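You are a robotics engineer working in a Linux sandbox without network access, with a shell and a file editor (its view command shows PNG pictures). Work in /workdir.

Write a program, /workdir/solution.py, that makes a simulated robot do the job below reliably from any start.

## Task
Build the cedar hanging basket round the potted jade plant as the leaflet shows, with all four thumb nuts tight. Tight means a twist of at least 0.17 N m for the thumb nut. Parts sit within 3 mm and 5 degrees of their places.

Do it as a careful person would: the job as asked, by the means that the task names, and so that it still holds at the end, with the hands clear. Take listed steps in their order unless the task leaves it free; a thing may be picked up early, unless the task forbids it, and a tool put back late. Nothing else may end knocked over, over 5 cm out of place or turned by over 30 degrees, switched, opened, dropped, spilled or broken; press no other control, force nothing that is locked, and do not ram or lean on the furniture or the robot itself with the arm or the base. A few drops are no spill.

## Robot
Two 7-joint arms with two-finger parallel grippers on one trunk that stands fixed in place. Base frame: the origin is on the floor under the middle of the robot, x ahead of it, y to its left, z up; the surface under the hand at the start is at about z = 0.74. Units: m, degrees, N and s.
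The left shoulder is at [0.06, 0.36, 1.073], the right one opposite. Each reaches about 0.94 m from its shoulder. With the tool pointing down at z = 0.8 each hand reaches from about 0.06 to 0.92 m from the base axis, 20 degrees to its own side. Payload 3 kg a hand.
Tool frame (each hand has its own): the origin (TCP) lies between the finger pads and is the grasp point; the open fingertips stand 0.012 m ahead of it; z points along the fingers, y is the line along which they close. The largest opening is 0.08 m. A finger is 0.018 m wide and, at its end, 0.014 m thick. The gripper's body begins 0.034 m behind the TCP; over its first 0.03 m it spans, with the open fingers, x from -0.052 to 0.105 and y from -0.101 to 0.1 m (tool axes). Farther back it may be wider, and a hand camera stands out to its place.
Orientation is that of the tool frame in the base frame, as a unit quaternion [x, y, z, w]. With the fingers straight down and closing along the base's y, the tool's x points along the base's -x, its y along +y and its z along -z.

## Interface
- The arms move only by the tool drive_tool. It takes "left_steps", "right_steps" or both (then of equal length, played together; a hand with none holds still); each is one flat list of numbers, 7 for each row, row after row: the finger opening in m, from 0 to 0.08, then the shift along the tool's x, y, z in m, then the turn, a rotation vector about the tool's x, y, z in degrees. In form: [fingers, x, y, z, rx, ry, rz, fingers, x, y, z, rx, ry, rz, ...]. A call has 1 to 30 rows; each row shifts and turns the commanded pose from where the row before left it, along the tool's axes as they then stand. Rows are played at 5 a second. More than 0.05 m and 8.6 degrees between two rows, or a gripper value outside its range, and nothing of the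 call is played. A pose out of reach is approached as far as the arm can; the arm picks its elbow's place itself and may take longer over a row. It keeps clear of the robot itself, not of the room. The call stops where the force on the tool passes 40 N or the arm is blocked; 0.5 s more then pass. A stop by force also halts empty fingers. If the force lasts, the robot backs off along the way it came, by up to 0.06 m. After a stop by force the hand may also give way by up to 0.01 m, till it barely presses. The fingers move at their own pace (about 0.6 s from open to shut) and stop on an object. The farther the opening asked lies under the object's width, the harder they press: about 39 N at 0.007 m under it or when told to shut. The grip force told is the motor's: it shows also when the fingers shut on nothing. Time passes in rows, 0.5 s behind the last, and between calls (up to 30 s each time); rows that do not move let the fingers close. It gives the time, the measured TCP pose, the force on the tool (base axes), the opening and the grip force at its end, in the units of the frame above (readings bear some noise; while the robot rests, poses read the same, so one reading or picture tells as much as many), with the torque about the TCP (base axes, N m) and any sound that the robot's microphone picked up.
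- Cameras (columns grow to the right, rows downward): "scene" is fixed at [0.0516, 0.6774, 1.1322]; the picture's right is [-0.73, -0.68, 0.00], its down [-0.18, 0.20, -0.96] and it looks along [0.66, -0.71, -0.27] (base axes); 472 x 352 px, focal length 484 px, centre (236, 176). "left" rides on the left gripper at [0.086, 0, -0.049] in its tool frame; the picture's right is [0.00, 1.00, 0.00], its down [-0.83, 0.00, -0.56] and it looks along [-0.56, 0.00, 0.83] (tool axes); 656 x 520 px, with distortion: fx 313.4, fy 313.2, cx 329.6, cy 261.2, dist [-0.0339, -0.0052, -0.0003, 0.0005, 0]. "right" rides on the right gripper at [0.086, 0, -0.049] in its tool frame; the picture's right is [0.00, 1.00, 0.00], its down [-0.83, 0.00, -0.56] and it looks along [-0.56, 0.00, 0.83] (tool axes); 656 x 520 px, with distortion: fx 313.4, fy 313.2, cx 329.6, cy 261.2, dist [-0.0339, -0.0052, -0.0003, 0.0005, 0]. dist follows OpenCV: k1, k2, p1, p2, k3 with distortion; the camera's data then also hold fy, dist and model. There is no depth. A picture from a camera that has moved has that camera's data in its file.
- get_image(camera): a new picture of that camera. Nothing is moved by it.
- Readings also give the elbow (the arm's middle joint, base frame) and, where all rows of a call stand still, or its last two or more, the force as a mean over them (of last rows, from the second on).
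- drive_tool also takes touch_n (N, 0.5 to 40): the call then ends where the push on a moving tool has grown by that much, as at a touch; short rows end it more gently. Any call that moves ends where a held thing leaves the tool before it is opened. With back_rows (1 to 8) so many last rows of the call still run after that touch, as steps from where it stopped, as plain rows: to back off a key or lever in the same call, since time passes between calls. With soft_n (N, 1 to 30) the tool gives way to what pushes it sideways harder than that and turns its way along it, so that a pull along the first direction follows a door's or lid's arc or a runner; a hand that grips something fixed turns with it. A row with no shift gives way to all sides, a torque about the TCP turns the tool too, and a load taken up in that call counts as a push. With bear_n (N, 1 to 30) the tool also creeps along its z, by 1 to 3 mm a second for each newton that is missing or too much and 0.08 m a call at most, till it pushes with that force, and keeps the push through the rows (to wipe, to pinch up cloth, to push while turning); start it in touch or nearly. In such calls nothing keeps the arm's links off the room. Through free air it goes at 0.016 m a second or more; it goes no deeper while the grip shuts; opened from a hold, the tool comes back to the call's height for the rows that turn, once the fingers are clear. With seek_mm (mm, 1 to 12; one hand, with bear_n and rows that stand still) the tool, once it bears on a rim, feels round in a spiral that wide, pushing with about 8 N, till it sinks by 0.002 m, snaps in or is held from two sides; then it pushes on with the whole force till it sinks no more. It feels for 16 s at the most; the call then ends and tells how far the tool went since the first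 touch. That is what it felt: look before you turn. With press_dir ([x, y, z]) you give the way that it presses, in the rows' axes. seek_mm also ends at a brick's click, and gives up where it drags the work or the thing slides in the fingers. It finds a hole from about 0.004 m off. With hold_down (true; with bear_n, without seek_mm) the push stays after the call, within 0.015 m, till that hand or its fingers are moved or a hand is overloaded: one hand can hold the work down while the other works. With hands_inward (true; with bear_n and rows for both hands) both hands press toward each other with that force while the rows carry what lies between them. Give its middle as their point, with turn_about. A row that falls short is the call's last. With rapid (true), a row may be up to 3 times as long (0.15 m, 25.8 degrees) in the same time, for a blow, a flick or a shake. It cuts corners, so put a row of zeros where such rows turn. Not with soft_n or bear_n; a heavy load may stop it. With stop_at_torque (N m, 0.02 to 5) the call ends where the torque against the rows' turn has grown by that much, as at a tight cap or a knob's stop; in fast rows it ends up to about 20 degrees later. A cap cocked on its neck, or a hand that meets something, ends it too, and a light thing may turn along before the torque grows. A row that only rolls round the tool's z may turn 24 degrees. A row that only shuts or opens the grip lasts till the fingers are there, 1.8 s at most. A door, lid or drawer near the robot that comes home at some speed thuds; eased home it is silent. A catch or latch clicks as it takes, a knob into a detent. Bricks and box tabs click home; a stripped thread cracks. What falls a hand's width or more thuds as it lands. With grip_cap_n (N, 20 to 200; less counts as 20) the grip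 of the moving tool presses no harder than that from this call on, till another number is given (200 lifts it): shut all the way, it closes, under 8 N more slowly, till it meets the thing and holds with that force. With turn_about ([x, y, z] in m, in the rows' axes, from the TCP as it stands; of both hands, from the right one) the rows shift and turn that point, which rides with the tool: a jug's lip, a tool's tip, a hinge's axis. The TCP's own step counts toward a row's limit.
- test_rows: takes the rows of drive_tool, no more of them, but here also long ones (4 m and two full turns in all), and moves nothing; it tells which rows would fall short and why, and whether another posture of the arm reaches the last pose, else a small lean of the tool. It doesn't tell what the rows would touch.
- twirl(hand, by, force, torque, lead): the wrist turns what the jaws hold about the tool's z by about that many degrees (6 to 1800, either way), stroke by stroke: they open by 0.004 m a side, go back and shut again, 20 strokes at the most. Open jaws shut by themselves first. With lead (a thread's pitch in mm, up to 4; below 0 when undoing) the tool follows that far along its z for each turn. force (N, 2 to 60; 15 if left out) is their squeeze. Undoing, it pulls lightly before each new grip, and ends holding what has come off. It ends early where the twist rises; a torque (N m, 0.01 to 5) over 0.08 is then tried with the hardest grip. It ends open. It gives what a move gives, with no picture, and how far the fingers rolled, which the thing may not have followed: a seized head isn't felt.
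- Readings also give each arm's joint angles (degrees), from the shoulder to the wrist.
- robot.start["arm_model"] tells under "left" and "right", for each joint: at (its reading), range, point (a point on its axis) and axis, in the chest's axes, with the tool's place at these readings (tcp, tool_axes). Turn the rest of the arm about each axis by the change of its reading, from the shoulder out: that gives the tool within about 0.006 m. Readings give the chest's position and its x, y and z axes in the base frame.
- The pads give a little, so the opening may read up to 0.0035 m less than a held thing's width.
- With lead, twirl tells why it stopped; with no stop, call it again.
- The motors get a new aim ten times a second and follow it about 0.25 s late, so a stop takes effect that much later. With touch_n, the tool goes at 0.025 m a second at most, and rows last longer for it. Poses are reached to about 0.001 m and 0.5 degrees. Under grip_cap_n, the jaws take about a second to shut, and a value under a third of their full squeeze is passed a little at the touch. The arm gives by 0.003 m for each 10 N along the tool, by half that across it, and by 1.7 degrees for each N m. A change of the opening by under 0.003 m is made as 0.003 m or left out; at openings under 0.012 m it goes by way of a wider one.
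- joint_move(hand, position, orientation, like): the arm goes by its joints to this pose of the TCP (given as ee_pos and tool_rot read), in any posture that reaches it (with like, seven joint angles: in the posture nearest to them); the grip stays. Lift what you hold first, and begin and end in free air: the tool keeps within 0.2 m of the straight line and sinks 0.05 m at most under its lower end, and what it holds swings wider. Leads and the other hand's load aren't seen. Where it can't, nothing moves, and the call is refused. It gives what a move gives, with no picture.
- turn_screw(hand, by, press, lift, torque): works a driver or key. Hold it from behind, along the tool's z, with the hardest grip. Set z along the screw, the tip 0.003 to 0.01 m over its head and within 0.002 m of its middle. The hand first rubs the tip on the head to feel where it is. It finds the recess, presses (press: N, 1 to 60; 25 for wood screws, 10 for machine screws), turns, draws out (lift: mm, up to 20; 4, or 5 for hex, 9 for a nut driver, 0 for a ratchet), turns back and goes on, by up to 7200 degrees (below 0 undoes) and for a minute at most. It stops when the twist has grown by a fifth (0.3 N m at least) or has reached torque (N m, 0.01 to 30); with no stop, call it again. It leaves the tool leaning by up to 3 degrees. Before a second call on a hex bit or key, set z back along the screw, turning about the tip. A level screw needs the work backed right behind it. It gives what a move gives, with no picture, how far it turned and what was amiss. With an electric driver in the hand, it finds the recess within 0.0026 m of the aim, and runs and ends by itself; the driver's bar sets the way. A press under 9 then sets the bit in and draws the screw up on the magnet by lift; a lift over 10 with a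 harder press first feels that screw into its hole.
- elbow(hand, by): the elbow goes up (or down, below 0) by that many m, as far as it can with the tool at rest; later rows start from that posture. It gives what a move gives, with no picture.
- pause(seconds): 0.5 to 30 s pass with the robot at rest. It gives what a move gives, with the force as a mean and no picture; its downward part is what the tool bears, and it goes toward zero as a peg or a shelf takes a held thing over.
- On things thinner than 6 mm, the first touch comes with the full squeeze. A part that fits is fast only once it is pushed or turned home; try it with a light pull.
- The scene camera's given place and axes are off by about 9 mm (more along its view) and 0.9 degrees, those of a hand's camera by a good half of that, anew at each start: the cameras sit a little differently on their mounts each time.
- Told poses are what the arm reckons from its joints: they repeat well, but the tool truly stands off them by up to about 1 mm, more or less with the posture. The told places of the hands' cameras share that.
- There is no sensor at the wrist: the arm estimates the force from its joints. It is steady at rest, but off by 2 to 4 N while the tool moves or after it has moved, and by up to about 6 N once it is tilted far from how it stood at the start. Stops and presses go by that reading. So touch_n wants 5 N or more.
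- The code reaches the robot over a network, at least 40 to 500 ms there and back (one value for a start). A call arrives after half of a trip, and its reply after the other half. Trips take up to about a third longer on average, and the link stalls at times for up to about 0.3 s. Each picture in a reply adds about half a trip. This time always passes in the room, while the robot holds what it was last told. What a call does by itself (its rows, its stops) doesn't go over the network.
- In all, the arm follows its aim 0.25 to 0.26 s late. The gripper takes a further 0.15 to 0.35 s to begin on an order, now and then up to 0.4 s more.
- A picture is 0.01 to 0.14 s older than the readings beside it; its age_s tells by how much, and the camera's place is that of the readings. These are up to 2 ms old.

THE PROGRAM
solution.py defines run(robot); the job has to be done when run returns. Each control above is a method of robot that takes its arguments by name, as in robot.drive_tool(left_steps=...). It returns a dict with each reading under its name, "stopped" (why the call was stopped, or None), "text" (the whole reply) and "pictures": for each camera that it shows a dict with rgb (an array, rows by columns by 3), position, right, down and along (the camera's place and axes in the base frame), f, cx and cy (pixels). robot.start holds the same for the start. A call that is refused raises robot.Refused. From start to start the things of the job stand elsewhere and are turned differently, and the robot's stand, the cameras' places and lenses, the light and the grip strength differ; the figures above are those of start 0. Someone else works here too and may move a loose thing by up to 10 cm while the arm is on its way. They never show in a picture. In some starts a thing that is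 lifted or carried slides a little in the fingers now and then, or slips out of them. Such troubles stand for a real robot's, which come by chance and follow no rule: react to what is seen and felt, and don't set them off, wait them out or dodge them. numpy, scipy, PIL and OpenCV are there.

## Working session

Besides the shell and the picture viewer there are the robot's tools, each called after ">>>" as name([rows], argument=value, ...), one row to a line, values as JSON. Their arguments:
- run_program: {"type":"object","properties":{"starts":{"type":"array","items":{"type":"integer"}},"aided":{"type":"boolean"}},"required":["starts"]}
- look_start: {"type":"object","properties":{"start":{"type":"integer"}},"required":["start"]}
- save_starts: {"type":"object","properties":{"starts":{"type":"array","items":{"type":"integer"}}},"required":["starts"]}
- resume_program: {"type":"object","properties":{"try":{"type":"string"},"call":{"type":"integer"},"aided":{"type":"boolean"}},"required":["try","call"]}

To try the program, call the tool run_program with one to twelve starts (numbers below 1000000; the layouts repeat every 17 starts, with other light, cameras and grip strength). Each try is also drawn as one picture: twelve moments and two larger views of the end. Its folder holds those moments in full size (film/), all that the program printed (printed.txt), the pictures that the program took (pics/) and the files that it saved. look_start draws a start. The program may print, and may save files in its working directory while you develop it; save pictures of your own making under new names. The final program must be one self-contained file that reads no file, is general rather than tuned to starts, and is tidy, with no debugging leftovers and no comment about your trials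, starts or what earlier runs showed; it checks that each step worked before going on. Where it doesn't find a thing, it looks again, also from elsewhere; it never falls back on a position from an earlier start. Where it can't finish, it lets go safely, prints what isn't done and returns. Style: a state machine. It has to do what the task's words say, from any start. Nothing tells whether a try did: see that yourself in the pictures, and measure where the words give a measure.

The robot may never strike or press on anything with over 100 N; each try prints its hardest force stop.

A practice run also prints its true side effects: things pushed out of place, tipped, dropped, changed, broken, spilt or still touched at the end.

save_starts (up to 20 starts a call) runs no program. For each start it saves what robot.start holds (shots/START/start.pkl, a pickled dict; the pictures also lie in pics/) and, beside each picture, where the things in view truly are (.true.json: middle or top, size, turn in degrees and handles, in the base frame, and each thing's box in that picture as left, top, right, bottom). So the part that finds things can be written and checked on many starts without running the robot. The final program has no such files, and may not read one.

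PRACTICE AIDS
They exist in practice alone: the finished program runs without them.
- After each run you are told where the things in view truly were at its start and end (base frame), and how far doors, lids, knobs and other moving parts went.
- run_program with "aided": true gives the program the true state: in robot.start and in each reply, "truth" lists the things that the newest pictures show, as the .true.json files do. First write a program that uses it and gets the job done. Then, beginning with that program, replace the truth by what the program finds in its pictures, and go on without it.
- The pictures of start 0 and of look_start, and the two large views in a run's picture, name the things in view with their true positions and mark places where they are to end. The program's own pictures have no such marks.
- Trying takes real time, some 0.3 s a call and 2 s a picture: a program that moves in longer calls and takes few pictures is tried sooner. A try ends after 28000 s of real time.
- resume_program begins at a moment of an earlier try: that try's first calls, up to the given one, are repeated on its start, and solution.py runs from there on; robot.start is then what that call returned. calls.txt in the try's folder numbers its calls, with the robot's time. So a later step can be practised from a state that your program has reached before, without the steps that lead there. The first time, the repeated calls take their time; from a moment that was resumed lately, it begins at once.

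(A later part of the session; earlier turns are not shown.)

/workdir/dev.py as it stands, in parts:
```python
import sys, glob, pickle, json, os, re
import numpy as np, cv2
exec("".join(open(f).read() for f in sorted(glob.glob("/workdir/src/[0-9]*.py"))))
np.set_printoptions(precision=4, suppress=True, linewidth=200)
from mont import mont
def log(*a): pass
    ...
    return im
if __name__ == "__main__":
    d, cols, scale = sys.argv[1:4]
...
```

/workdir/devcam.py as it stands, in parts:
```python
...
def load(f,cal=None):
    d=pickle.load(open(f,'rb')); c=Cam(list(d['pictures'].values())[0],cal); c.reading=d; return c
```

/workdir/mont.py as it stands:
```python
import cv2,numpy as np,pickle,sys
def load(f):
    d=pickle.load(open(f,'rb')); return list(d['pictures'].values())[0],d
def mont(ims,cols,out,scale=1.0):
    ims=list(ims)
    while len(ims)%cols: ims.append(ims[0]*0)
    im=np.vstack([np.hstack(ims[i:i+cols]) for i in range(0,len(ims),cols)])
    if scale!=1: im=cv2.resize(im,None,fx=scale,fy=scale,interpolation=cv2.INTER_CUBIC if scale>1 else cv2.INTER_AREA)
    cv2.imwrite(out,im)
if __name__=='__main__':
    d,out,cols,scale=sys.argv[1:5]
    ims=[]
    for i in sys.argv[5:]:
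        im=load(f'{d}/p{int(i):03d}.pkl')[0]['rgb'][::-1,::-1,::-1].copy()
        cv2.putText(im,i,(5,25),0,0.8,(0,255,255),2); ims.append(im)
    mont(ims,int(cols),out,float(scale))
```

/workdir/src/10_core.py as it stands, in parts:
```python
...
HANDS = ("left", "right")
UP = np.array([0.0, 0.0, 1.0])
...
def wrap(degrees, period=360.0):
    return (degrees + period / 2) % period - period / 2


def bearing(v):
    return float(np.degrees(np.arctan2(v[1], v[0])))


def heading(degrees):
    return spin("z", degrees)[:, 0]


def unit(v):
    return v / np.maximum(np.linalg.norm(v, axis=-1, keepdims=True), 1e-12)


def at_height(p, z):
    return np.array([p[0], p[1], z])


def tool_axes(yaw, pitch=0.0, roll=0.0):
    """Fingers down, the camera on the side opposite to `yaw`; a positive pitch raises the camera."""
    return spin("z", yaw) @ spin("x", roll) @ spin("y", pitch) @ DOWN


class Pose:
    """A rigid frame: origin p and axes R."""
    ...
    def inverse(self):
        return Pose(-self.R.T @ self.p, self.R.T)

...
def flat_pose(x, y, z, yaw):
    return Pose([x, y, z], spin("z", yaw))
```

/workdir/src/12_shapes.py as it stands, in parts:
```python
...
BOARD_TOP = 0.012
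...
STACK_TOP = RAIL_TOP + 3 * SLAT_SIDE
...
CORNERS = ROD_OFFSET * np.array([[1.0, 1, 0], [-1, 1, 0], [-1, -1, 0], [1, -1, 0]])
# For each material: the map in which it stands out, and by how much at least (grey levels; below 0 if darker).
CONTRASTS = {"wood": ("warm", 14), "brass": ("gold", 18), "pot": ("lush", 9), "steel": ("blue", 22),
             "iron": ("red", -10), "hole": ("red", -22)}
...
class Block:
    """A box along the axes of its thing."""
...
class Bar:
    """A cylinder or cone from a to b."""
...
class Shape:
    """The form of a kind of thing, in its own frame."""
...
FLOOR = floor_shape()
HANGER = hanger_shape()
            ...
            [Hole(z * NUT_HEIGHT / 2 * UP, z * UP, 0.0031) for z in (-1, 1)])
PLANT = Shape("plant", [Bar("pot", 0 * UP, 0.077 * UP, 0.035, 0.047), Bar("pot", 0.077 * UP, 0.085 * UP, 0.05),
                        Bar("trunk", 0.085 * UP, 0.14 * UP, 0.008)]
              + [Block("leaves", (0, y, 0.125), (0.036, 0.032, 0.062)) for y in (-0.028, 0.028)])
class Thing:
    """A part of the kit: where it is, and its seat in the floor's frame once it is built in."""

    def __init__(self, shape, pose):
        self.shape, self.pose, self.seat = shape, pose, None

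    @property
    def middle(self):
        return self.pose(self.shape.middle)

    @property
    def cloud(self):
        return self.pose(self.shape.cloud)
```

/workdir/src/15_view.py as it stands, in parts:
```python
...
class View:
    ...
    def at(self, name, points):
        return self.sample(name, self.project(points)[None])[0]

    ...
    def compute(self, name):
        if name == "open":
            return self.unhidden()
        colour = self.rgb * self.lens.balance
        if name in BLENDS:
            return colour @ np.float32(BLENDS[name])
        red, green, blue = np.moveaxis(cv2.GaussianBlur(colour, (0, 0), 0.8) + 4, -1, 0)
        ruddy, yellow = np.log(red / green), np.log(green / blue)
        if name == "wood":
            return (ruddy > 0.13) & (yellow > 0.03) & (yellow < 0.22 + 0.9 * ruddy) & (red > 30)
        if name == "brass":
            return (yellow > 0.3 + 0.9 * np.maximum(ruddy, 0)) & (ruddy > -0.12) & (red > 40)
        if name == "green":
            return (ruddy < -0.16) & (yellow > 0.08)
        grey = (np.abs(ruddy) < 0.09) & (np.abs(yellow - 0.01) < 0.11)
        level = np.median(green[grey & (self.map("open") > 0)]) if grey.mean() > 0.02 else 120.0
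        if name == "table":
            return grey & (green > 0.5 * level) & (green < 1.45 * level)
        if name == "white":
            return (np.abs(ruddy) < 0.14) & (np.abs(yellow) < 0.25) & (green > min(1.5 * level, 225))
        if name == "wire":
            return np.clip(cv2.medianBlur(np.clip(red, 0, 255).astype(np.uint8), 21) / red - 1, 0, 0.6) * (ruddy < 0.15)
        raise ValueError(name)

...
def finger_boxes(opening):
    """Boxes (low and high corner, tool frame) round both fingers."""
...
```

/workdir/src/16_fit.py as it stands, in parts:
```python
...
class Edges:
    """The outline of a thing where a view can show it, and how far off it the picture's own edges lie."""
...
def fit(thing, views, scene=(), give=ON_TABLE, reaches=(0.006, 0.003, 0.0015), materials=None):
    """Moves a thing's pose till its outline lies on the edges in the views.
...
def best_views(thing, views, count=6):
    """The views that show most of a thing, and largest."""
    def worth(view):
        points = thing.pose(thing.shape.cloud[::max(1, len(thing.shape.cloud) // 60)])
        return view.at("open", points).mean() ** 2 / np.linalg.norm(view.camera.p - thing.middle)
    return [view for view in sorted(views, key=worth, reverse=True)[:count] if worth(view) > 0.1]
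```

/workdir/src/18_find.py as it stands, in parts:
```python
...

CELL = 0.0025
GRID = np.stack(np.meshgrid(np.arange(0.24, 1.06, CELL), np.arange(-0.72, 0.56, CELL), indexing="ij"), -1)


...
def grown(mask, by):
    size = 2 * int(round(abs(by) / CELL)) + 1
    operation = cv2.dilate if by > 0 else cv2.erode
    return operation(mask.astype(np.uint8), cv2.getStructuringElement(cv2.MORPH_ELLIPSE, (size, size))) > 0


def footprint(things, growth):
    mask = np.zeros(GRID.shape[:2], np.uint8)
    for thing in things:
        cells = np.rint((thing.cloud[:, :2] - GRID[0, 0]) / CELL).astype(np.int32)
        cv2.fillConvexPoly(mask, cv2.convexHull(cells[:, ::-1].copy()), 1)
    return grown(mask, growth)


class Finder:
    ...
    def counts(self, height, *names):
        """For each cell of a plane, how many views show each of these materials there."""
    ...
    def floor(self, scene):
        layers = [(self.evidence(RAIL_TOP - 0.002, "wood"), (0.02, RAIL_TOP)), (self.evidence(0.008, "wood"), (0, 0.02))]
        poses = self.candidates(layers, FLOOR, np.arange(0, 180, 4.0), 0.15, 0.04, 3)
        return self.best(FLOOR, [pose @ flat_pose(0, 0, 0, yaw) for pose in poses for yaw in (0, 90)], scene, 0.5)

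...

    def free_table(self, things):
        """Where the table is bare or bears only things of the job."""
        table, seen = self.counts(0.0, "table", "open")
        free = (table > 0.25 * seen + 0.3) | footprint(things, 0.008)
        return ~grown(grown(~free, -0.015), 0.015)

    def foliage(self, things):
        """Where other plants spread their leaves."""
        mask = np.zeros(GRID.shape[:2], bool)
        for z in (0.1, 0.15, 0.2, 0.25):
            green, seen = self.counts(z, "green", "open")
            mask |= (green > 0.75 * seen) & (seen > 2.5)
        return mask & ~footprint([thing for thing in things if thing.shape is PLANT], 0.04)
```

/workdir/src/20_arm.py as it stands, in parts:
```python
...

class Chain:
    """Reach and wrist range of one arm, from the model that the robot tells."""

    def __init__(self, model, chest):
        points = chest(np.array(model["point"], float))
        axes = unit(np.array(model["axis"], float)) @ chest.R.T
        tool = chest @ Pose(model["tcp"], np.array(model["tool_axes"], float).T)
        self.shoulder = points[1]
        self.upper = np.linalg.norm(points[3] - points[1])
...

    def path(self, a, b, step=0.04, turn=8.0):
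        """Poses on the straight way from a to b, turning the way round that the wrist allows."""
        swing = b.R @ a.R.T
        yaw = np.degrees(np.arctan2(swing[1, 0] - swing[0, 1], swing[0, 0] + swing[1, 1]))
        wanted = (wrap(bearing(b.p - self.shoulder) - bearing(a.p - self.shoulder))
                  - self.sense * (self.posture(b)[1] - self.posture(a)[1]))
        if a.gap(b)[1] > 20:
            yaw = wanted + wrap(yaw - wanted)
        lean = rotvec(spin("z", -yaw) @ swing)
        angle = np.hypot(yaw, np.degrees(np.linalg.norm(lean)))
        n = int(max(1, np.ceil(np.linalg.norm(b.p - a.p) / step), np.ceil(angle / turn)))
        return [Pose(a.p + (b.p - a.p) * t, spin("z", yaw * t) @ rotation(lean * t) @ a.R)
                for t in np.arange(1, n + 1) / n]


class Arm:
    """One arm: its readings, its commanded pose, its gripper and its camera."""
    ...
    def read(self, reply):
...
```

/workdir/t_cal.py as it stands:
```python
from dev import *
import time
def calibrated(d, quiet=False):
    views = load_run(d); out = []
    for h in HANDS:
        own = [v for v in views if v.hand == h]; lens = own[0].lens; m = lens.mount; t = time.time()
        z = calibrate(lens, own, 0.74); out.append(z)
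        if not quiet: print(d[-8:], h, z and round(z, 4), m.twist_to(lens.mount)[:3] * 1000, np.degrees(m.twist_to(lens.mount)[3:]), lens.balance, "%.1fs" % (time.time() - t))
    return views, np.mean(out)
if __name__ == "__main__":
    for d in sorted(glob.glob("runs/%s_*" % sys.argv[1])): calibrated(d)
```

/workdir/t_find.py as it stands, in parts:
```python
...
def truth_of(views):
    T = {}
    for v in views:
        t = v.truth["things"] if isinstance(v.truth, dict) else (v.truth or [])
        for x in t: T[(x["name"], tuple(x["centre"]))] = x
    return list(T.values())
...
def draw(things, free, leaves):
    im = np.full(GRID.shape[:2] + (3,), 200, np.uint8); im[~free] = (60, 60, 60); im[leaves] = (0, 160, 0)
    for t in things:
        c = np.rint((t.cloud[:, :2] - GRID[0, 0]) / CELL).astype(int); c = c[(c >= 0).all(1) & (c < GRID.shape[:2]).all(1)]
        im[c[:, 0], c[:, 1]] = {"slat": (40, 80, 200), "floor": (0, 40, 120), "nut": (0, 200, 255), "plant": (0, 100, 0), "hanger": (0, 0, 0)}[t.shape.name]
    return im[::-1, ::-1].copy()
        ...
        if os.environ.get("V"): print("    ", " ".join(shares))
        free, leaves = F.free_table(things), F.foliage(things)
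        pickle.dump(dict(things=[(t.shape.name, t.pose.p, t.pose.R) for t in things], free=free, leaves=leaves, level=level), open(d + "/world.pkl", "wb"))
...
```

View /workdir/v/m.png

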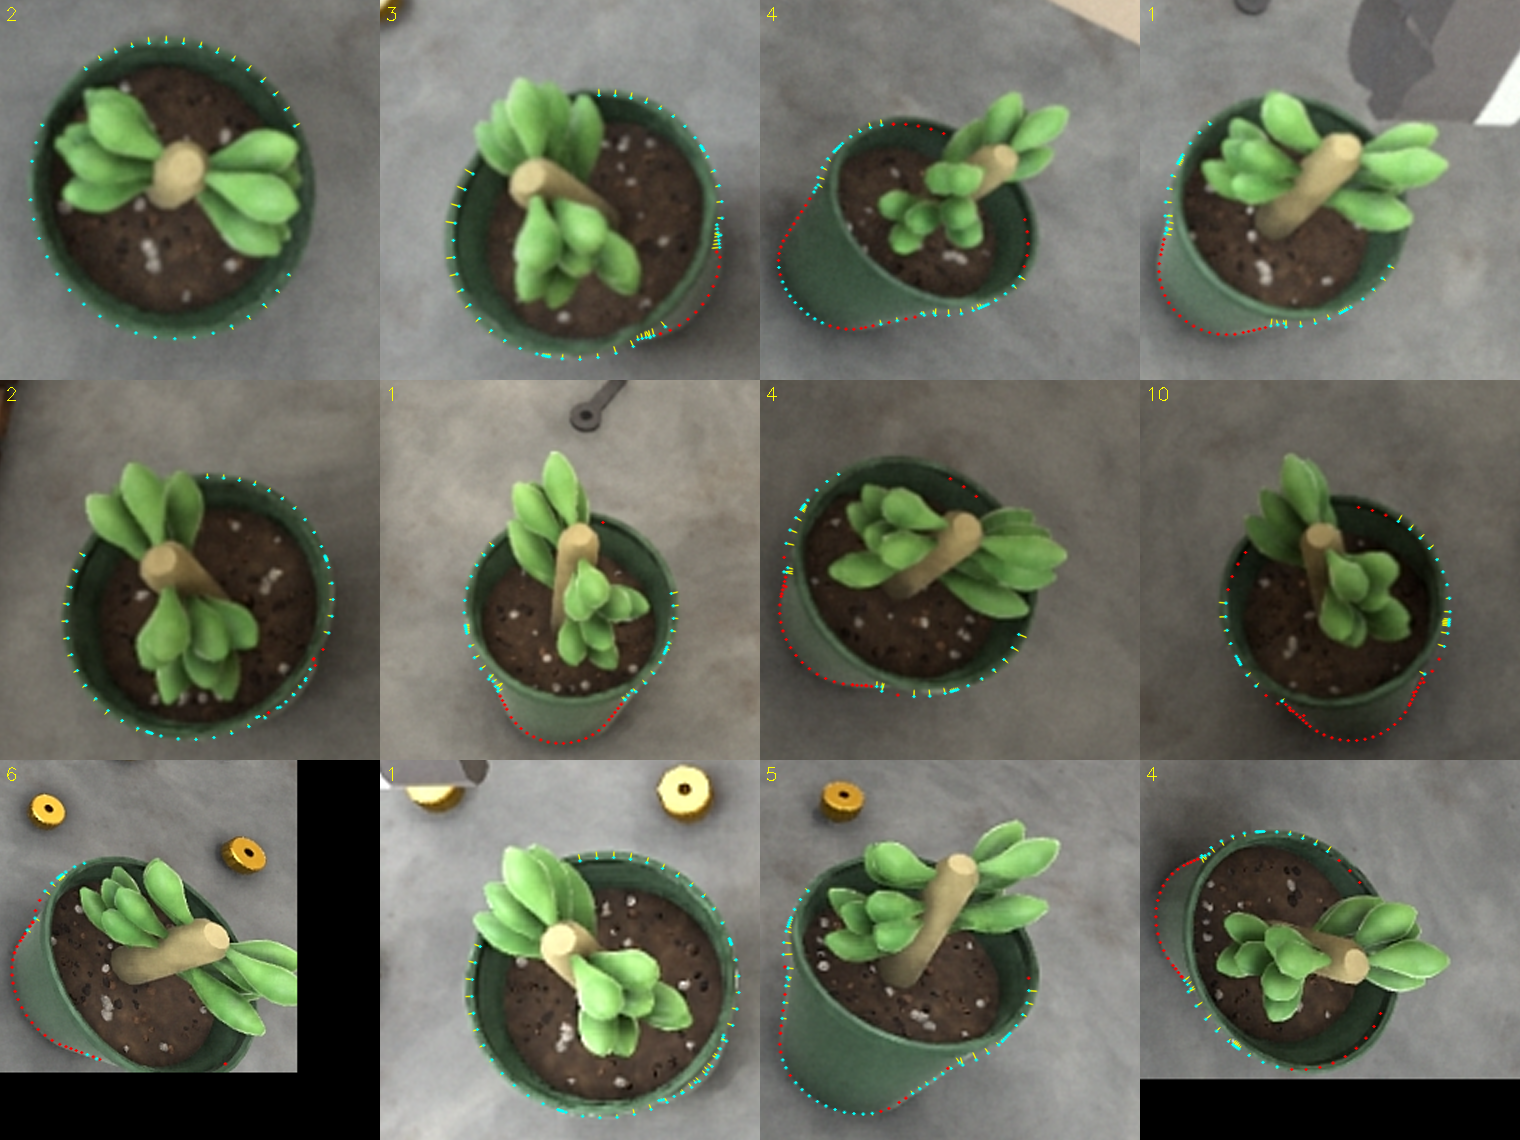

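```bash
cd /workdir && cat > t_pot.py <<'E'
from t_find import *
data=[]
for s in (35,36,38,39,41,49):
    views, level = calibrated("runs/014_start%d"%s, True)
    x=[x for x in truth_of(views) if x["name"]=="potted jade plant"][0]
    t=Thing(PLANT, flat_pose(*x["centre"][:2], level, x["yaw"]))
    data.append((t.pose,best_views(t,views)))
def pot(r0, r1, r2, z1, z2):
    return Shape("plant", [Bar("pot", 0 * UP, z1 * UP, r0, r1), Bar("pot", z1 * UP, z2 * UP, r2), Bar("trunk", z2 * UP, 0.14 * UP, 0.008)] + [Block("leaves", (0, y, 0.125), (0.04, 0.036, 0.064)) for y in (-0.028, 0.028)])
for con in (("lush",9),("red",-10),("lush",5)):
    CONTRASTS["pot"]=con
    p=dict(r0=.036,r1=.04575,r2=.04975,z1=.0772,z2=.0848)
    ts=[Thing(pot(**p),pose) for pose,_ in data]
    def cost(p):
        sh=pot(**p); S=[]
        for t,(pose,vs) in zip(ts,data):
            t.shape=sh; S+=[Edges(t,v,(),0.003).shift for v in vs]
        s=np.concatenate(S); s=s[np.isfinite(s)]/0.8; return np.mean(s**2/(1+s**2))
    for st in (0.001,0.0005):
        for t,(pose,vs) in zip(ts,data): fit(t,vs)
        best=cost(p)
        for k in ("r2","z2","z1","r0","r1","r2"):
            for d in (st,-st):
                for _ in range(5):
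                    q=dict(p); q[k]+=d; c=cost(q)
                    if c>=best: break
                    best,p=c,q
    cost(p)
    print(con,{k: round(v*1000,2) for k,v in p.items()},"%.3f"%best,[("%.2f"%fit(t,vs)[0],round(1000*np.linalg.norm((t.pose.p-pose.p)[:2]),1)) for t,(pose,vs) in zip(ts,data)])
E
python3 t_pot.py
```

```text
('lush', 9) {'r0': 36.0, 'r1': 44.75, 'r2': 49.75, 'z1': 84.7, 'z2': 92.3} 0.272 [('0.71', np.float64(1.0)), ('0.73', np.float64(0.6)), ('0.68', np.float64(1.3)), ('0.62', np.float64(1.0)), ('0.60', np.float64(0.3)), ('0.66', np.float64(0.6))]
('red', -10) {'r0': 36.0, 'r1': 43.25, 'r2': 47.75, 'z1': 77.7, 'z2': 91.3} 0.433 [('0.52', np.float64(1.6)), ('0.60', np.float64(0.8)), ('0.56', np.float64(0.8)), ('0.52', np.float64(1.1)), ('0.51', np.float64(1.1)), ('0.47', np.float64(0.9))]
('lush', 5) {'r0': 34.5, 'r1': 46.75, 'r2': 49.75, 'z1': 84.7, 'z2': 92.3} 0.304 [('0.85', np.float64(0.8)), ('0.81', np.float64(0.6)), ('0.80', np.float64(1.3)), ('0.77', np.float64(1.0)), ('0.74', np.float64(0.4)), ('0.79', np.float64(0.5))]
```

```bash
cd /workdir && python3 - <<'E'
import re
s=open('src/12_shapes.py').read()
s=s.replace('"pot": ("lush", 9)','"pot": ("lush", 6)')
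s=s.replace('''PLANT = Shape("plant", [Bar("pot", 0 * UP, 0.077 * UP, 0.035, 0.047), Bar("pot", 0.077 * UP, 0.085 * UP, 0.05),
                        Bar("trunk", 0.085 * UP, 0.14 * UP, 0.008)]''','''PLANT = Shape("plant", [Bar("pot", 0 * UP, 0.085 * UP, 0.0355, 0.046), Bar("pot", 0.085 * UP, 0.092 * UP, 0.0497),
                        Bar("trunk", 0.092 * UP, 0.14 * UP, 0.008)]''')
open('src/12_shapes.py','w').write(s)
E
cat > src/22_room.py <<'E'


# ---------------------------------------------------------------- room for the hand

class Hull:
    """Boxes (low and high corner), or the upright cylinders in them, that want a margin of free room."""

    def __init__(self, boxes, margin, rounded=False):
        low, high = np.moveaxis(np.array(boxes, float), 1, 0)
        self.middles, self.halves, self.rounded = (low + high) / 2, (high - low) / 2 + margin, rounded
        self.corners = (self.middles + self.halves * (2 * np.array(list(np.ndindex(2, 2, 2)))[:, None] - 1)).reshape(-1, 3)
        self.middle = (self.corners.min(0) + self.corners.max(0)) / 2
        self.radius = np.linalg.norm(self.corners - self.middle, axis=1).max()

    def gaps(self, points):
        offsets = np.abs(points[:, None] - self.middles)
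        if self.rounded:
            offsets[..., 0] = offsets[..., 1] = np.hypot(offsets[..., 0], offsets[..., 1])
        return (offsets - self.halves).max(2).min(1)


# In the tool's frame: the gripper's body, the box and the camera on it, and the last two links.
PALM = Hull([((-0.021, -0.102, -0.075), (0.021, 0.102, -0.034)), ((-0.033, -0.102, -0.105), (0.033, 0.102, -0.075)),
             ((-0.053, -0.018, -0.079), (-0.02, 0.018, -0.045)), ((0.02, -0.012, -0.105), (0.05, 0.012, -0.083)),
             ((0.05, -0.012, -0.095), (0.075, 0.012, -0.07)), ((0.071, -0.016, -0.09), (0.113, 0.016, -0.059)),
             ((0.08, -0.016, -0.06), (0.103, 0.016, -0.05))], 0.003)
FLANGE = Hull([((-0.044, -0.044, -0.265), (0.044, 0.044, -0.105)), ((-0.088, -0.088, -0.155), (0.088, 0.088, -0.113)),
               ((-0.056, -0.056, -0.265), (0.056, 0.056, -0.155))], 0.005, rounded=True)
# In the wrist's frame: x toward the elbow, z along the wrist's hinge to the arm's left.
WRIST = Hull([((-0.055, -0.055, -0.045), (0.055, 0.055, 0.13))], 0.01, rounded=True)
FOREARM = Hull([((0, -0.055, 0.03), (0.12, 0.055, 0.13)), ((0.12, -0.055, -0.055), (0.22, 0.055, 0.1)),
                ((0.22, -0.06, -0.06), (0.39, 0.06, 0.06))], 0.01)


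def arm_hulls(arm, tool, opening):
    """The frames and hulls of an arm at a tool pose."""
    wrist = arm.chain.posture(tool).wrist
    return [(tool, Hull(finger_boxes(opening), 0.001)), (tool, PALM), (tool, FLANGE), (wrist, WRIST), (wrist, FOREARM)]


def thing_hull(shape, pose, margin=0.0):
    return [(pose, Hull([(shape.low, shape.high)], margin))]


class Room:
    """The points of some things and of the fixed surroundings, above a table."""
    SIGHT = 0.03

    def __init__(self, things, fixed, level):
        clouds = [thing.cloud for thing in things] + [fixed]
        self.things, self.level = things, level
        self.points = np.vstack(clouds)
        self.squares = (self.points ** 2).sum(1)
        self.owners = np.repeat(np.arange(len(clouds)), [len(cloud) for cloud in clouds])

    def gaps(self, hulls):
        """The gap from the hulls to each thing, then to the fixed surroundings, then to the table."""
        gaps = np.full(len(self.things) + 2, self.SIGHT)
        for frame, hull in hulls:
            middle = frame(hull.middle)
            near = self.squares - 2 * self.points @ middle + middle @ middle < (hull.radius + self.SIGHT) ** 2
            np.minimum.at(gaps, self.owners[near], hull.gaps((self.points[near] - frame.p) @ frame.R))
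            gaps[-1] = min(gaps[-1], frame(hull.corners)[:, 2].min() - self.level)
        return gaps

    def clear(self, hulls, margin=0.0):
        gaps = self.gaps(hulls)
        return gaps[:-1].min() > margin and gaps[-1] > 0

    def in_the_way(self, hulls):
        """The loose things that the hulls meet; None if they meet what can't be moved."""
        gaps = self.gaps(hulls)
        met = [thing for thing, gap in zip(self.things, gaps) if gap <= 0]
        return None if gaps[-2:].min() <= 0 or not all(thing.loose for thing in met) else met
E
python3 - <<'E'
import re
s=open('/workdir/src/20_arm.py').read()
a=s.index('class Chain:'); b=s.index('    def path(')
s=s[:a]+'''Posture = namedtuple("Posture", "spare bend roll wrist")


class Chain:
    """Reach and wrist range of one arm, from the model that the robot tells."""

    def __init__(self, model, chest):
        points = chest(np.array(model["point"], float))
        axes = unit(np.array(model["axis"], float)) @ chest.R.T
        tool = chest @ Pose(model["tcp"], np.array(model["tool_axes"], float).T)
        self.shoulder = points[1]
        self.upper = np.linalg.norm(points[3] - points[1])
        self.fore = np.linalg.norm(points[5] - points[3])
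        self.kink = np.arccos(abs(axes[4] @ unit(points[5] - points[3])))
        wrist = tool.inverse()(points[5])
        self.length, self.crank = -wrist[2], np.linalg.norm(wrist[:2])
        self.sense = np.sign(axes[6] @ tool.R[:, 2])
        self.zero = model["at"][6] + self.sense * bearing(wrist)
        self.bend_range, self.roll_range = np.array(model["range"][5:], float)

    def posture(self, pose):
        """With the elbow up: the spare reach, the angles of the last two joints, and the wrist's frame."""
        z = pose.R[:, 2]
        flange = pose.p - self.length * z
        left = heading(bearing(flange - self.shoulder) + 90)
        outward = unit(cross(z, left))
        wrist = flange - self.crank * outward
        span = np.linalg.norm(wrist - self.shoulder)
        line = (wrist - self.shoulder) / span
        dip = np.arccos(min((span ** 2 + self.fore ** 2 - self.upper ** 2) / (2 * span * self.fore), 1)) + self.kink
        forearm = np.cos(dip) * line + np.sin(dip) * cross(left, line)
        hinge = cross(outward, z)
        back = unit(forearm @ hinge * hinge - forearm)
        middle = self.roll_range.mean()
        return Posture(spare=min(self.upper + self.fore - span, span - 0.2),
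                       bend=np.degrees(np.arctan2(forearm @ outward, forearm @ z)),
                       roll=middle + wrap(self.zero - self.sense * bearing(-outward @ pose.R) - middle),
                       wrist=Pose(wrist, np.stack([back, cross(hinge, back), hinge], 1)))

    def reaches(self, pose, spare=0.012, play=12.0):
        posture = self.posture(pose)
        return (posture.spare >= spare and posture.bend >= self.bend_range[0] + play
                and self.roll_range[0] + play <= posture.roll <= self.roll_range[1] - play)

'''+s[b:]
s=s.replace("(self.posture(b)[1] - self.posture(a)[1])","(self.posture(b).roll - self.posture(a).roll)")
open('/workdir/src/20_arm.py','w').write(s)
s=open('/workdir/src/10_core.py').read()
s=s.replace("import numpy as np\nimport cv2\n","from collections import namedtuple\nfrom enum import Enum\n\nimport cv2\nimport numpy as np\n")
s=s.replace('''def at_height(''','''def cross(a, b):
    return np.array([a[1] * b[2] - a[2] * b[1], a[2] * b[0] - a[0] * b[2], a[0] * b[1] - a[1] * b[0]])


def at_height(''')
open('/workdir/src/10_core.py','w').write(s)
s=open('/workdir/src/12_shapes.py').read()
s=s.replace('''    @property
    def middle(self):
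        return self.pose(self.shape.middle)
''','''    @property
    def loose(self):
        return self.seat is None and self.shape is not FLOOR

    @property
    def middle(self):
        return self.pose(self.shape.middle)
''')
open('/workdir/src/12_shapes.py','w').write(s)
E
cat >> dev.py <<'E'
E
python3 - <<'E'
s=open('/workdir/dev.py').read()
s=s.replace('if __name__ == "__main__":','''class FakeRobot:
    def __init__(self, n=0): self.start = pickle.load(open("/workdir/shots/%d/start.pkl" % n, "rb"))
if __name__ == "__main__":''')
open('/workdir/dev.py','w').write(s)
E
cat > t_site.py <<'E'
from dev import *
import time
arms={h:Arm(FakeRobot(),h) for h in HANDS}
for a in arms.values(): print(a.chain.posture(a.pose)[:3], a.joints, a.chain.bend_range, a.chain.roll_range)
# compare with logged joints
import re
err=[]
for l in open('runs/014_start35/log.txt'):
    m=re.search(r'\. (.) \[(.*?)\] yaw (\S+) tilt (\S+) .* q \[(.*?)\]',l)
    if m and float(m[4])<1:
        a=arms['left' if m[1]=='l' else 'right']; p=a.chain.posture(Pose([float(x) for x in m[2].split()],tool_axes(float(m[3]))))
        print(m[1],m[2],m[5],"| %.0f %.0f"%(p.bend,p.roll))
def basket(pose):
    f=Thing(FLOOR,pose); out=[f]
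    for shape,seat in [(HANGER,flat_pose(0,0,STACK_TOP,0)),(PLANT,flat_pose(0,0,BOARD_TOP,0))]:
        t=Thing(shape,pose@seat); t.seat=seat; out.append(t)
    return out
def stroke(room,arm,floor,corner,pitch):
    rod=floor(corner); inward=bearing(floor.p-rod); ok=[]
    for d in range(-80,81,10):
        good=True
        for z in (0.112,0.135):
            T=Pose(rod+z*UP,tool_axes(inward+d,pitch))
            good=good and arm.chain.reaches(T) and room.clear(arm_hulls(arm,T,0.034)[1:])
        ok.append(good)
    best=run=0
    for g in ok: run=run+1 if g else 0; best=max(best,run)
    return max(0,(best-1)*10), "".join("#" if g else "." for g in ok)
if __name__=="__main__":
    t=time.time(); pose=flat_pose(0.57,-0.10,0.74,-31); room=Room(basket(pose),np.zeros((0,3)),0.74)
    for c in CORNERS:
        for h in HANDS: print(pose(c)[:2],h,[stroke(room,arms[h],pose,c,p)[1] for p in (0,-8,-15)])
    print(time.time()-t)
E
python3 t_site.py
```

```text
(np.float64(0.23274603590115822), np.float64(53.417999658718585), np.float64(11.097039200422785)) [  6.2  -6.9   4.9 133.4   0.7  53.4  10.6] [-33. 179.] [-209.  119.]
(np.float64(0.22436951736287225), np.float64(58.991943360345545), np.float64(20.330693429302244)) [ 11.9 -14.3   8.  135.1   2.3  59.1  18.5] [-33. 179.] [-209.  119.]
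l 0.5882 0.1893 1.0298  13   4   5 120   0  56  18 | 56 18
r  0.5977 -0.2939  1.0765   5  -1   2 119   0  62   7 | 62 7
l 0.3589 0.4599 1.1493  -2 -46 -13 147  -9  79  -9 | 78 -19
r  0.5979 -0.2943  1.0797   5  -1   2 119   0  62   7 | 62 7
r  0.5804 -0.0804  1.03    28  10   0 113   0  58  83 | 58 83
r  0.5809 -0.0411  1.0297  21  13  11 108  -3  59 -37 | 59 -39
r  0.6805 -0.0405  1.0296    9   30   23   84  -12   68 -151 | 67 -158
r  0.3598 -0.4604  1.1499 -23 -45   3 147   2  78 -21 | 78 -18
l 0.3597 0.4598 1.0802  -2 -45 -14 156 -11  68  -9 | 67 -18
l 0.5796 0.1003 1.0297  22   8   4 115  -1  58  82 | 57 81
l 0.5794 0.1004 1.03    16   8  12 115  -2  57 -42 | 57 -43
l 0.6801 0.1002 1.0296    8   25   18   92   -8   65 -157 | 64 -162
[ 0.6798 -0.0726] left ['.................', '..############...', '........######...']
[ 0.6798 -0.0726] right ['.................', '.................', '.................']
[0.5426 0.0098] left ['.................', '...############..', '...#############.']
[0.5426 0.0098] right ['.................', '...#.....######..', '...#......######.']
[ 0.4602 -0.1274] left ['.................', '..##########.....', '.###########.....']
[ 0.4602 -0.1274] right ['.................', '..############...', '.#############...']
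[ 0.5974 -0.2098] left ['.................', '.................', '.................']
[ 0.5974 -0.2098] right ['.................', '...#########.....', '...#########.....']
0.5329253673553467
```

```bash
cd /workdir && cat > t_site2.py <<'E'
import io,contextlib
with contextlib.redirect_stdout(io.StringIO()):
    from t_site import *
def quality(pose):
    room=Room(basket(pose),np.zeros((0,3)),0.74); worst=999
    for c in sorted(CORNERS,key=lambda c:-pose(c)[0]):
        best=0
        for h in HANDS:
            if best<100: best=max(best,stroke(room,arms[h],pose,c,-10)[0])
        worst=min(worst,best)
        if worst<50: break
    return worst
ys=np.arange(0.16,-0.25,-0.04)
for yaw in range(-45,45,10):
    print("yaw",yaw,"   y:"," ".join("%4d"%round(y*100) for y in ys))
    for x in np.arange(0.66,0.44,-0.04):
        row=[quality(flat_pose(x,y,0.74,yaw)) for y in ys]
        if max(row)>=50: print("   x %.2f    "%x," ".join("%4s"%(q if q>=50 else ".") for q in row))
E
time python3 t_site2.py
```

```text
yaw -45    y:   16   12    8    4    0   -4   -8  -12  -16  -20  -24
   x 0.58        .    .    .    .    .   60    .    .    .    .    .
   x 0.54        .    .    .    .   50   70   80   50    .    .    .
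   x 0.50        .    .    .    .   60   80   90  100   70    .    .
   x 0.46        .    .    .   50   70   90  100  100  100   80    .
yaw -35    y:   16   12    8    4    0   -4   -8  -12  -16  -20  -24
   x 0.62        .    .   50   70   80    .    .    .    .    .    .
   x 0.58        .    .   60   70   90  100   80    .    .    .    .
   x 0.54        .    .   60   80  100  100  100   90    .    .    .
   x 0.50        .   50   70   90  100  100  110   90   70   50    .
   x 0.46        .   60   80  100  110  110  110  100   80   50    .
yaw -25    y:   16   12    8    4    0   -4   -8  -12  -16  -20  -24
   x 0.66       60   80   90   70    .    .    .    .    .    .    .
   x 0.62       60   80  100  100   90   70    .    .    .    .    .
   x 0.58       70   90  100  100   90   80   60    .    .    .    .
   x 0.54       70   90  100  110  100   80   70   50    .    .    .
   x 0.50       80  100  110  110  100   90   70   50    .    .    .
   x 0.46       90  100  110  110  110   90   80   60    .    .    .
yaw -15    y:   16   12    8    4    0   -4   -8  -12  -16  -20  -24
   x 0.66       70   80   70   50    .    .    .    .    .    .    .
   x 0.62       90   80   70   60    .    .    .    .    .    .    .
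   x 0.58      100   90   80   70   50    .    .    .    .    .    .
   x 0.54      100   90   80   70   60    .    .    .    .    .    .
   x 0.50      110  100   90   80   60   50    .    .    .    .    .
   x 0.46      110  110  100   90   70   50    .    .    .    .    .
yaw -5    y:   16   12    8    4    0   -4   -8  -12  -16  -20  -24
   x 0.62       50    .    .    .    .    .    .    .    .    .    .
   x 0.58       60   50    .    .    .    .    .    .    .    .    .
   x 0.54       70   60    .    .    .    .    .    .    .    .    .
   x 0.50       80   60   50    .    .    .    .    .    .    .    .
   x 0.46       80   70   60    .    .    .    .    .    .    .    .
yaw 5    y:   16   12    8    4    0   -4   -8  -12  -16  -20  -24
yaw 15    y:   16   12    8    4    0   -4   -8  -12  -16  -20  -24
yaw 25    y:   16   12    8    4    0   -4   -8  -12  -16  -20  -24
yaw 35    y:   16   12    8    4    0   -4   -8  -12  -16  -20  -24
   x 0.50        .    .    .    .    .    .    .   50    .    .    .
   x 0.46        .    .    .    .    .    .   50   70   80    .    .
real	0m34.057s
user	0m34.115s
sys	0m0.082s
```

```bash
cd /workdir && python3 - <<'E'
import json,glob
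for s in (0,1,2,8,9,12,15,16):
    T={}
    for f in glob.glob(f'shots/{s}/pics/*.true.json'):
        t=json.load(open(f)); t=t['things'] if isinstance(t,dict) else t
        for x in t: T[(x['name'],tuple(x['centre']))]=x
    print(s,[(x['name'][:12],x['centre'],x['size'],x['yaw'],x['tilt']) for x in T.values() if x['name'] not in('cedar slat','thumb nut','basket floor','potted jade plant','basket hanger')])
E
python3 dev.py 014_start42 3 0.75 2 4 6 12 14 18
```

```text
0 [('young elepha', [0.59, 0.461, 0.872], [0.082, 0.1, 0.249], 0.0, 0), ('young money ', [0.705, 0.46, 0.856], [0.104, 0.102, 0.217], 0.0, 0), ('nursery pack', [0.705, 0.47, 0.777], [0.093, 0.321, 0.075], -90.0, 0)]
1 [('young elepha', [0.59, 0.461, 0.872], [0.082, 0.1, 0.249], 0.0, 0), ('young money ', [0.705, 0.46, 0.856], [0.104, 0.102, 0.217], 0.0, 0)]
2 [('young elepha', [0.59, 0.461, 0.872], [0.082, 0.1, 0.249], 0.0, 0), ('young money ', [0.705, 0.46, 0.856], [0.104, 0.102, 0.217], 0.0, 0), ('nursery pack', [0.705, 0.47, 0.777], [0.093, 0.321, 0.075], -90.0, 0)]
8 [('young elepha', [0.64, 0.411, 0.872], [0.082, 0.1, 0.249], 0.0, 0), ('young money ', [0.755, 0.41, 0.856], [0.104, 0.102, 0.217], 0.0, 0), ('nursery pack', [0.755, 0.42, 0.777], [0.093, 0.321, 0.075], -90.0, 0)]
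9 [('young elepha', [0.59, 0.511, 0.872], [0.082, 0.1, 0.249], 0.0, 0), ('young money ', [0.705, 0.51, 0.856], [0.104, 0.102, 0.217], 0.0, 0), ('nursery pack', [0.705, 0.52, 0.777], [0.093, 0.321, 0.075], -90.0, 0)]
12 [('young elepha', [0.59, 0.461, 0.872], [0.082, 0.1, 0.249], 0.0, 0), ('young money ', [0.705, 0.46, 0.856], [0.104, 0.102, 0.217], 0.0, 0)]
15 [('young elepha', [0.64, 0.411, 0.872], [0.082, 0.1, 0.249], 0.0, 0), ('young money ', [0.755, 0.41, 0.856], [0.104, 0.102, 0.217], 0.0, 0)]
16 [('young elepha', [0.59, 0.511, 0.872], [0.082, 0.1, 0.249], 0.0, 0), ('young money ', [0.705, 0.51, 0.856], [0.104, 0.102, 0.217], 0.0, 0), ('nursery pack', [0.705, 0.52, 0.777], [0.093, 0.321, 0.075], -90.0, 0)]
```

View /workdir/v/m.png

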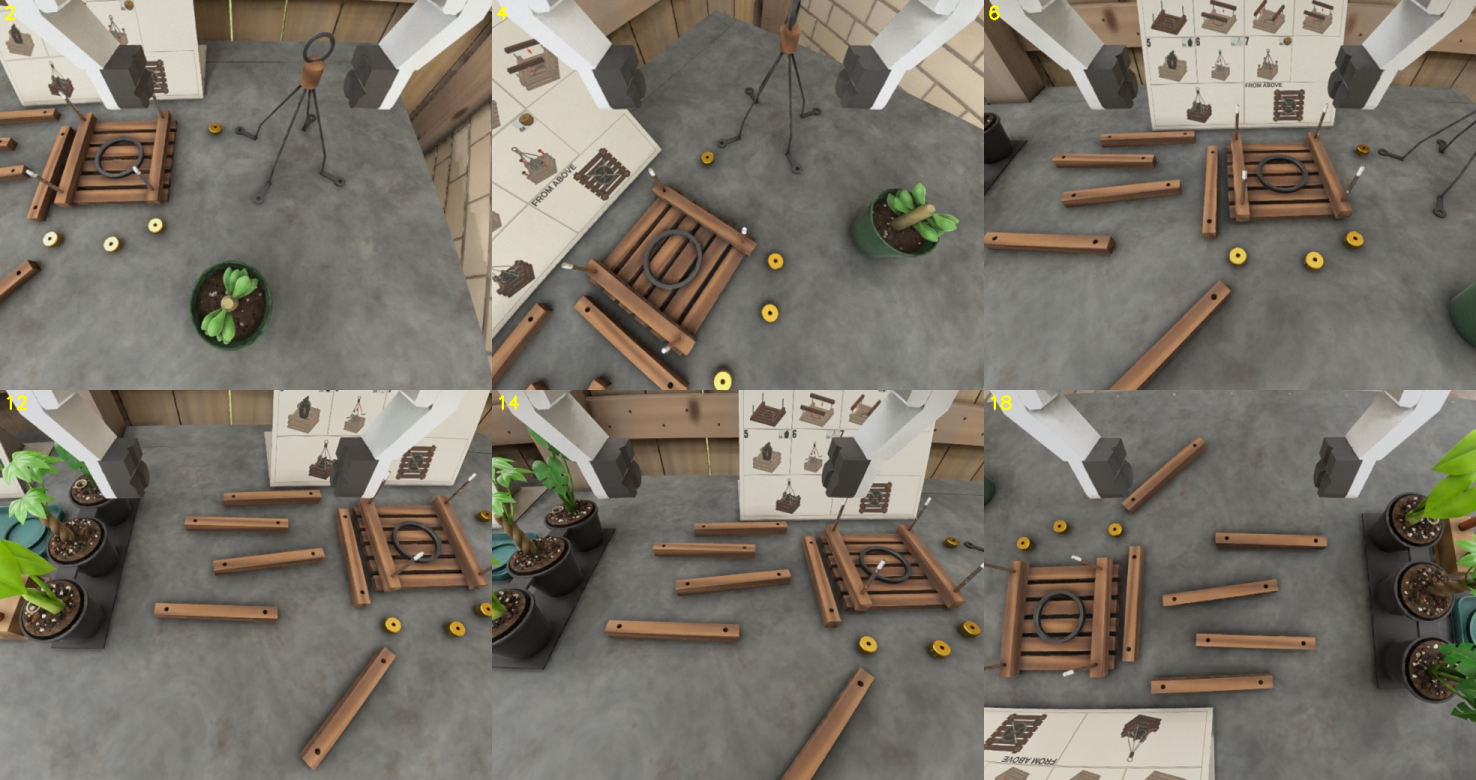

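```bash
cd /workdir && python3 - <<'E'
s=open('src/18_find.py').read()
a=s.index('    def free_table(')
s=s[:a]+'''    def surroundings(self, things):
        """The cells of the table that are free for the job, and points on the walls of all that is not part of it."""
        table, white, seen = self.counts(0.0, "table", "white", "open")
        own = footprint(things, 0.008)
        leaflet = grown(grown(grown((white > 0.45 * seen + 0.2) & ~own, -0.0075), 0.0575), -0.05)
        other = grown(grown((table < 0.25 * seen + 0.3) & ~own & ~grown(leaflet, 0.03), -0.015), 0.015)
        for z in (0.1, 0.15, 0.2, 0.25):
            green, seen = self.counts(z, "green", "open")
            leaves = (green > 0.75 * seen) & (seen > 2.5) & ~footprint([t for t in things if t.shape is PLANT], 0.05)
            other |= grown(grown(leaves, -0.005), 0.005)
        points = []
        for mask, lean in ((leaflet, LEAFLET_LEAN), (other & (GRID[..., 0] > 0.36), 0.0)):
            wall = GRID[::3, ::3][(mask & ~grown(mask, -0.0075))[::3, ::3]]
            points += [np.c_[wall + (lean * z, 0), np.full(len(wall), self.level + z)] for z in np.arange(0.005, 0.28, 0.01)]
        return ~leaflet & ~other, np.vstack(points)
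'''
s=s.replace('CELL = 0.0025\n','CELL = 0.0025\nLEAFLET_LEAN = 0.45                   # the leaflet leans back by at least this much for each metre of height\n')
open('src/18_find.py','w').write(s)
s=open('src/15_view.py').read()
s=s.replace('(green > min(1.5 * level, 225))','(green > min(1.3 * level, 225))')
open('src/15_view.py','w').write(s)
s=open('t_find.py').read()
s=s.replace('free, leaves = F.free_table(things), F.foliage(things)','free, leaves = F.surroundings(things)')
s=s.replace("im[leaves] = (0, 160, 0)","c = np.rint((leaves[leaves[:, 2] < 0.75, :2] - GRID[0, 0]) / CELL).astype(int); c = c[(c < GRID.shape[:2]).all(1)]; im[c[:, 0], c[:, 1]] = (0, 0, 255)")
open('t_find.py','w').write(s)
E
python3 t_find.py 014
```

```text
start35 0.7395 floor 1/1 0.6 0.2 | slat 6/6 0.6 0.5 | plant 1/1 0.9 5.9 | hanger 1/1 1.2 0.0 | nut 4/4 1.0 0.0 6s
start36 0.7406 floor 1/1 1.3 0.1 | slat 6/6 0.7 0.5 | plant 1/1 0.6 6.4 | hanger 1/1 1.6 0.4 | nut 4/4 1.5 0.0 6s
start37 0.7399 floor 1/1 1.0 0.2 | slat 6/6 0.8 0.5 | plant 1/1 0.5 8.6 | hanger 1/1 0.7 0.5 | nut 4/4 1.1 0.0 6s
start38 0.7399 floor 1/1 0.4 0.3 | slat 6/6 1.2 0.5 | plant 1/1 1.3 3.1 | hanger 1/1 1.0 0.1 | nut 4/4 1.0 0.0 6s
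start39 0.7391 floor 1/1 0.6 0.3 | slat 6/6 1.3 0.6 | plant 1/1 1.1 4.2 | hanger 1/1 0.1 0.1 | nut 4/4 0.6 0.0 6s
start40 0.7403 floor 1/1 0.7 0.3 | slat 6/6 1.3 0.5 | plant 1/1 0.8 3.7 | hanger 1/1 0.3 0.0 | nut 4/4 0.7 0.0 6s
start41 0.7403 floor 1/1 0.4 0.1 | slat 6/6 0.9 0.5 | plant 1/1 0.4 3.7 | hanger 1/1 1.6 0.5 | nut 4/4 1.5 0.0 6s
start42 0.7403 floor 1/1 0.3 0.2 | slat 6/6 0.9 0.4 | plant 1/1 0.6 7.3 | hanger 1/1 0.3 0.1 | nut 4/4 1.1 0.0 6s
start49 0.7390 floor 1/1 0.6 0.0 | slat 6/6 0.7 0.3 | plant 1/1 0.6 0.6 | hanger 1/1 1.1 0.1 | nut 4/4 1.7 0.0 6s
```

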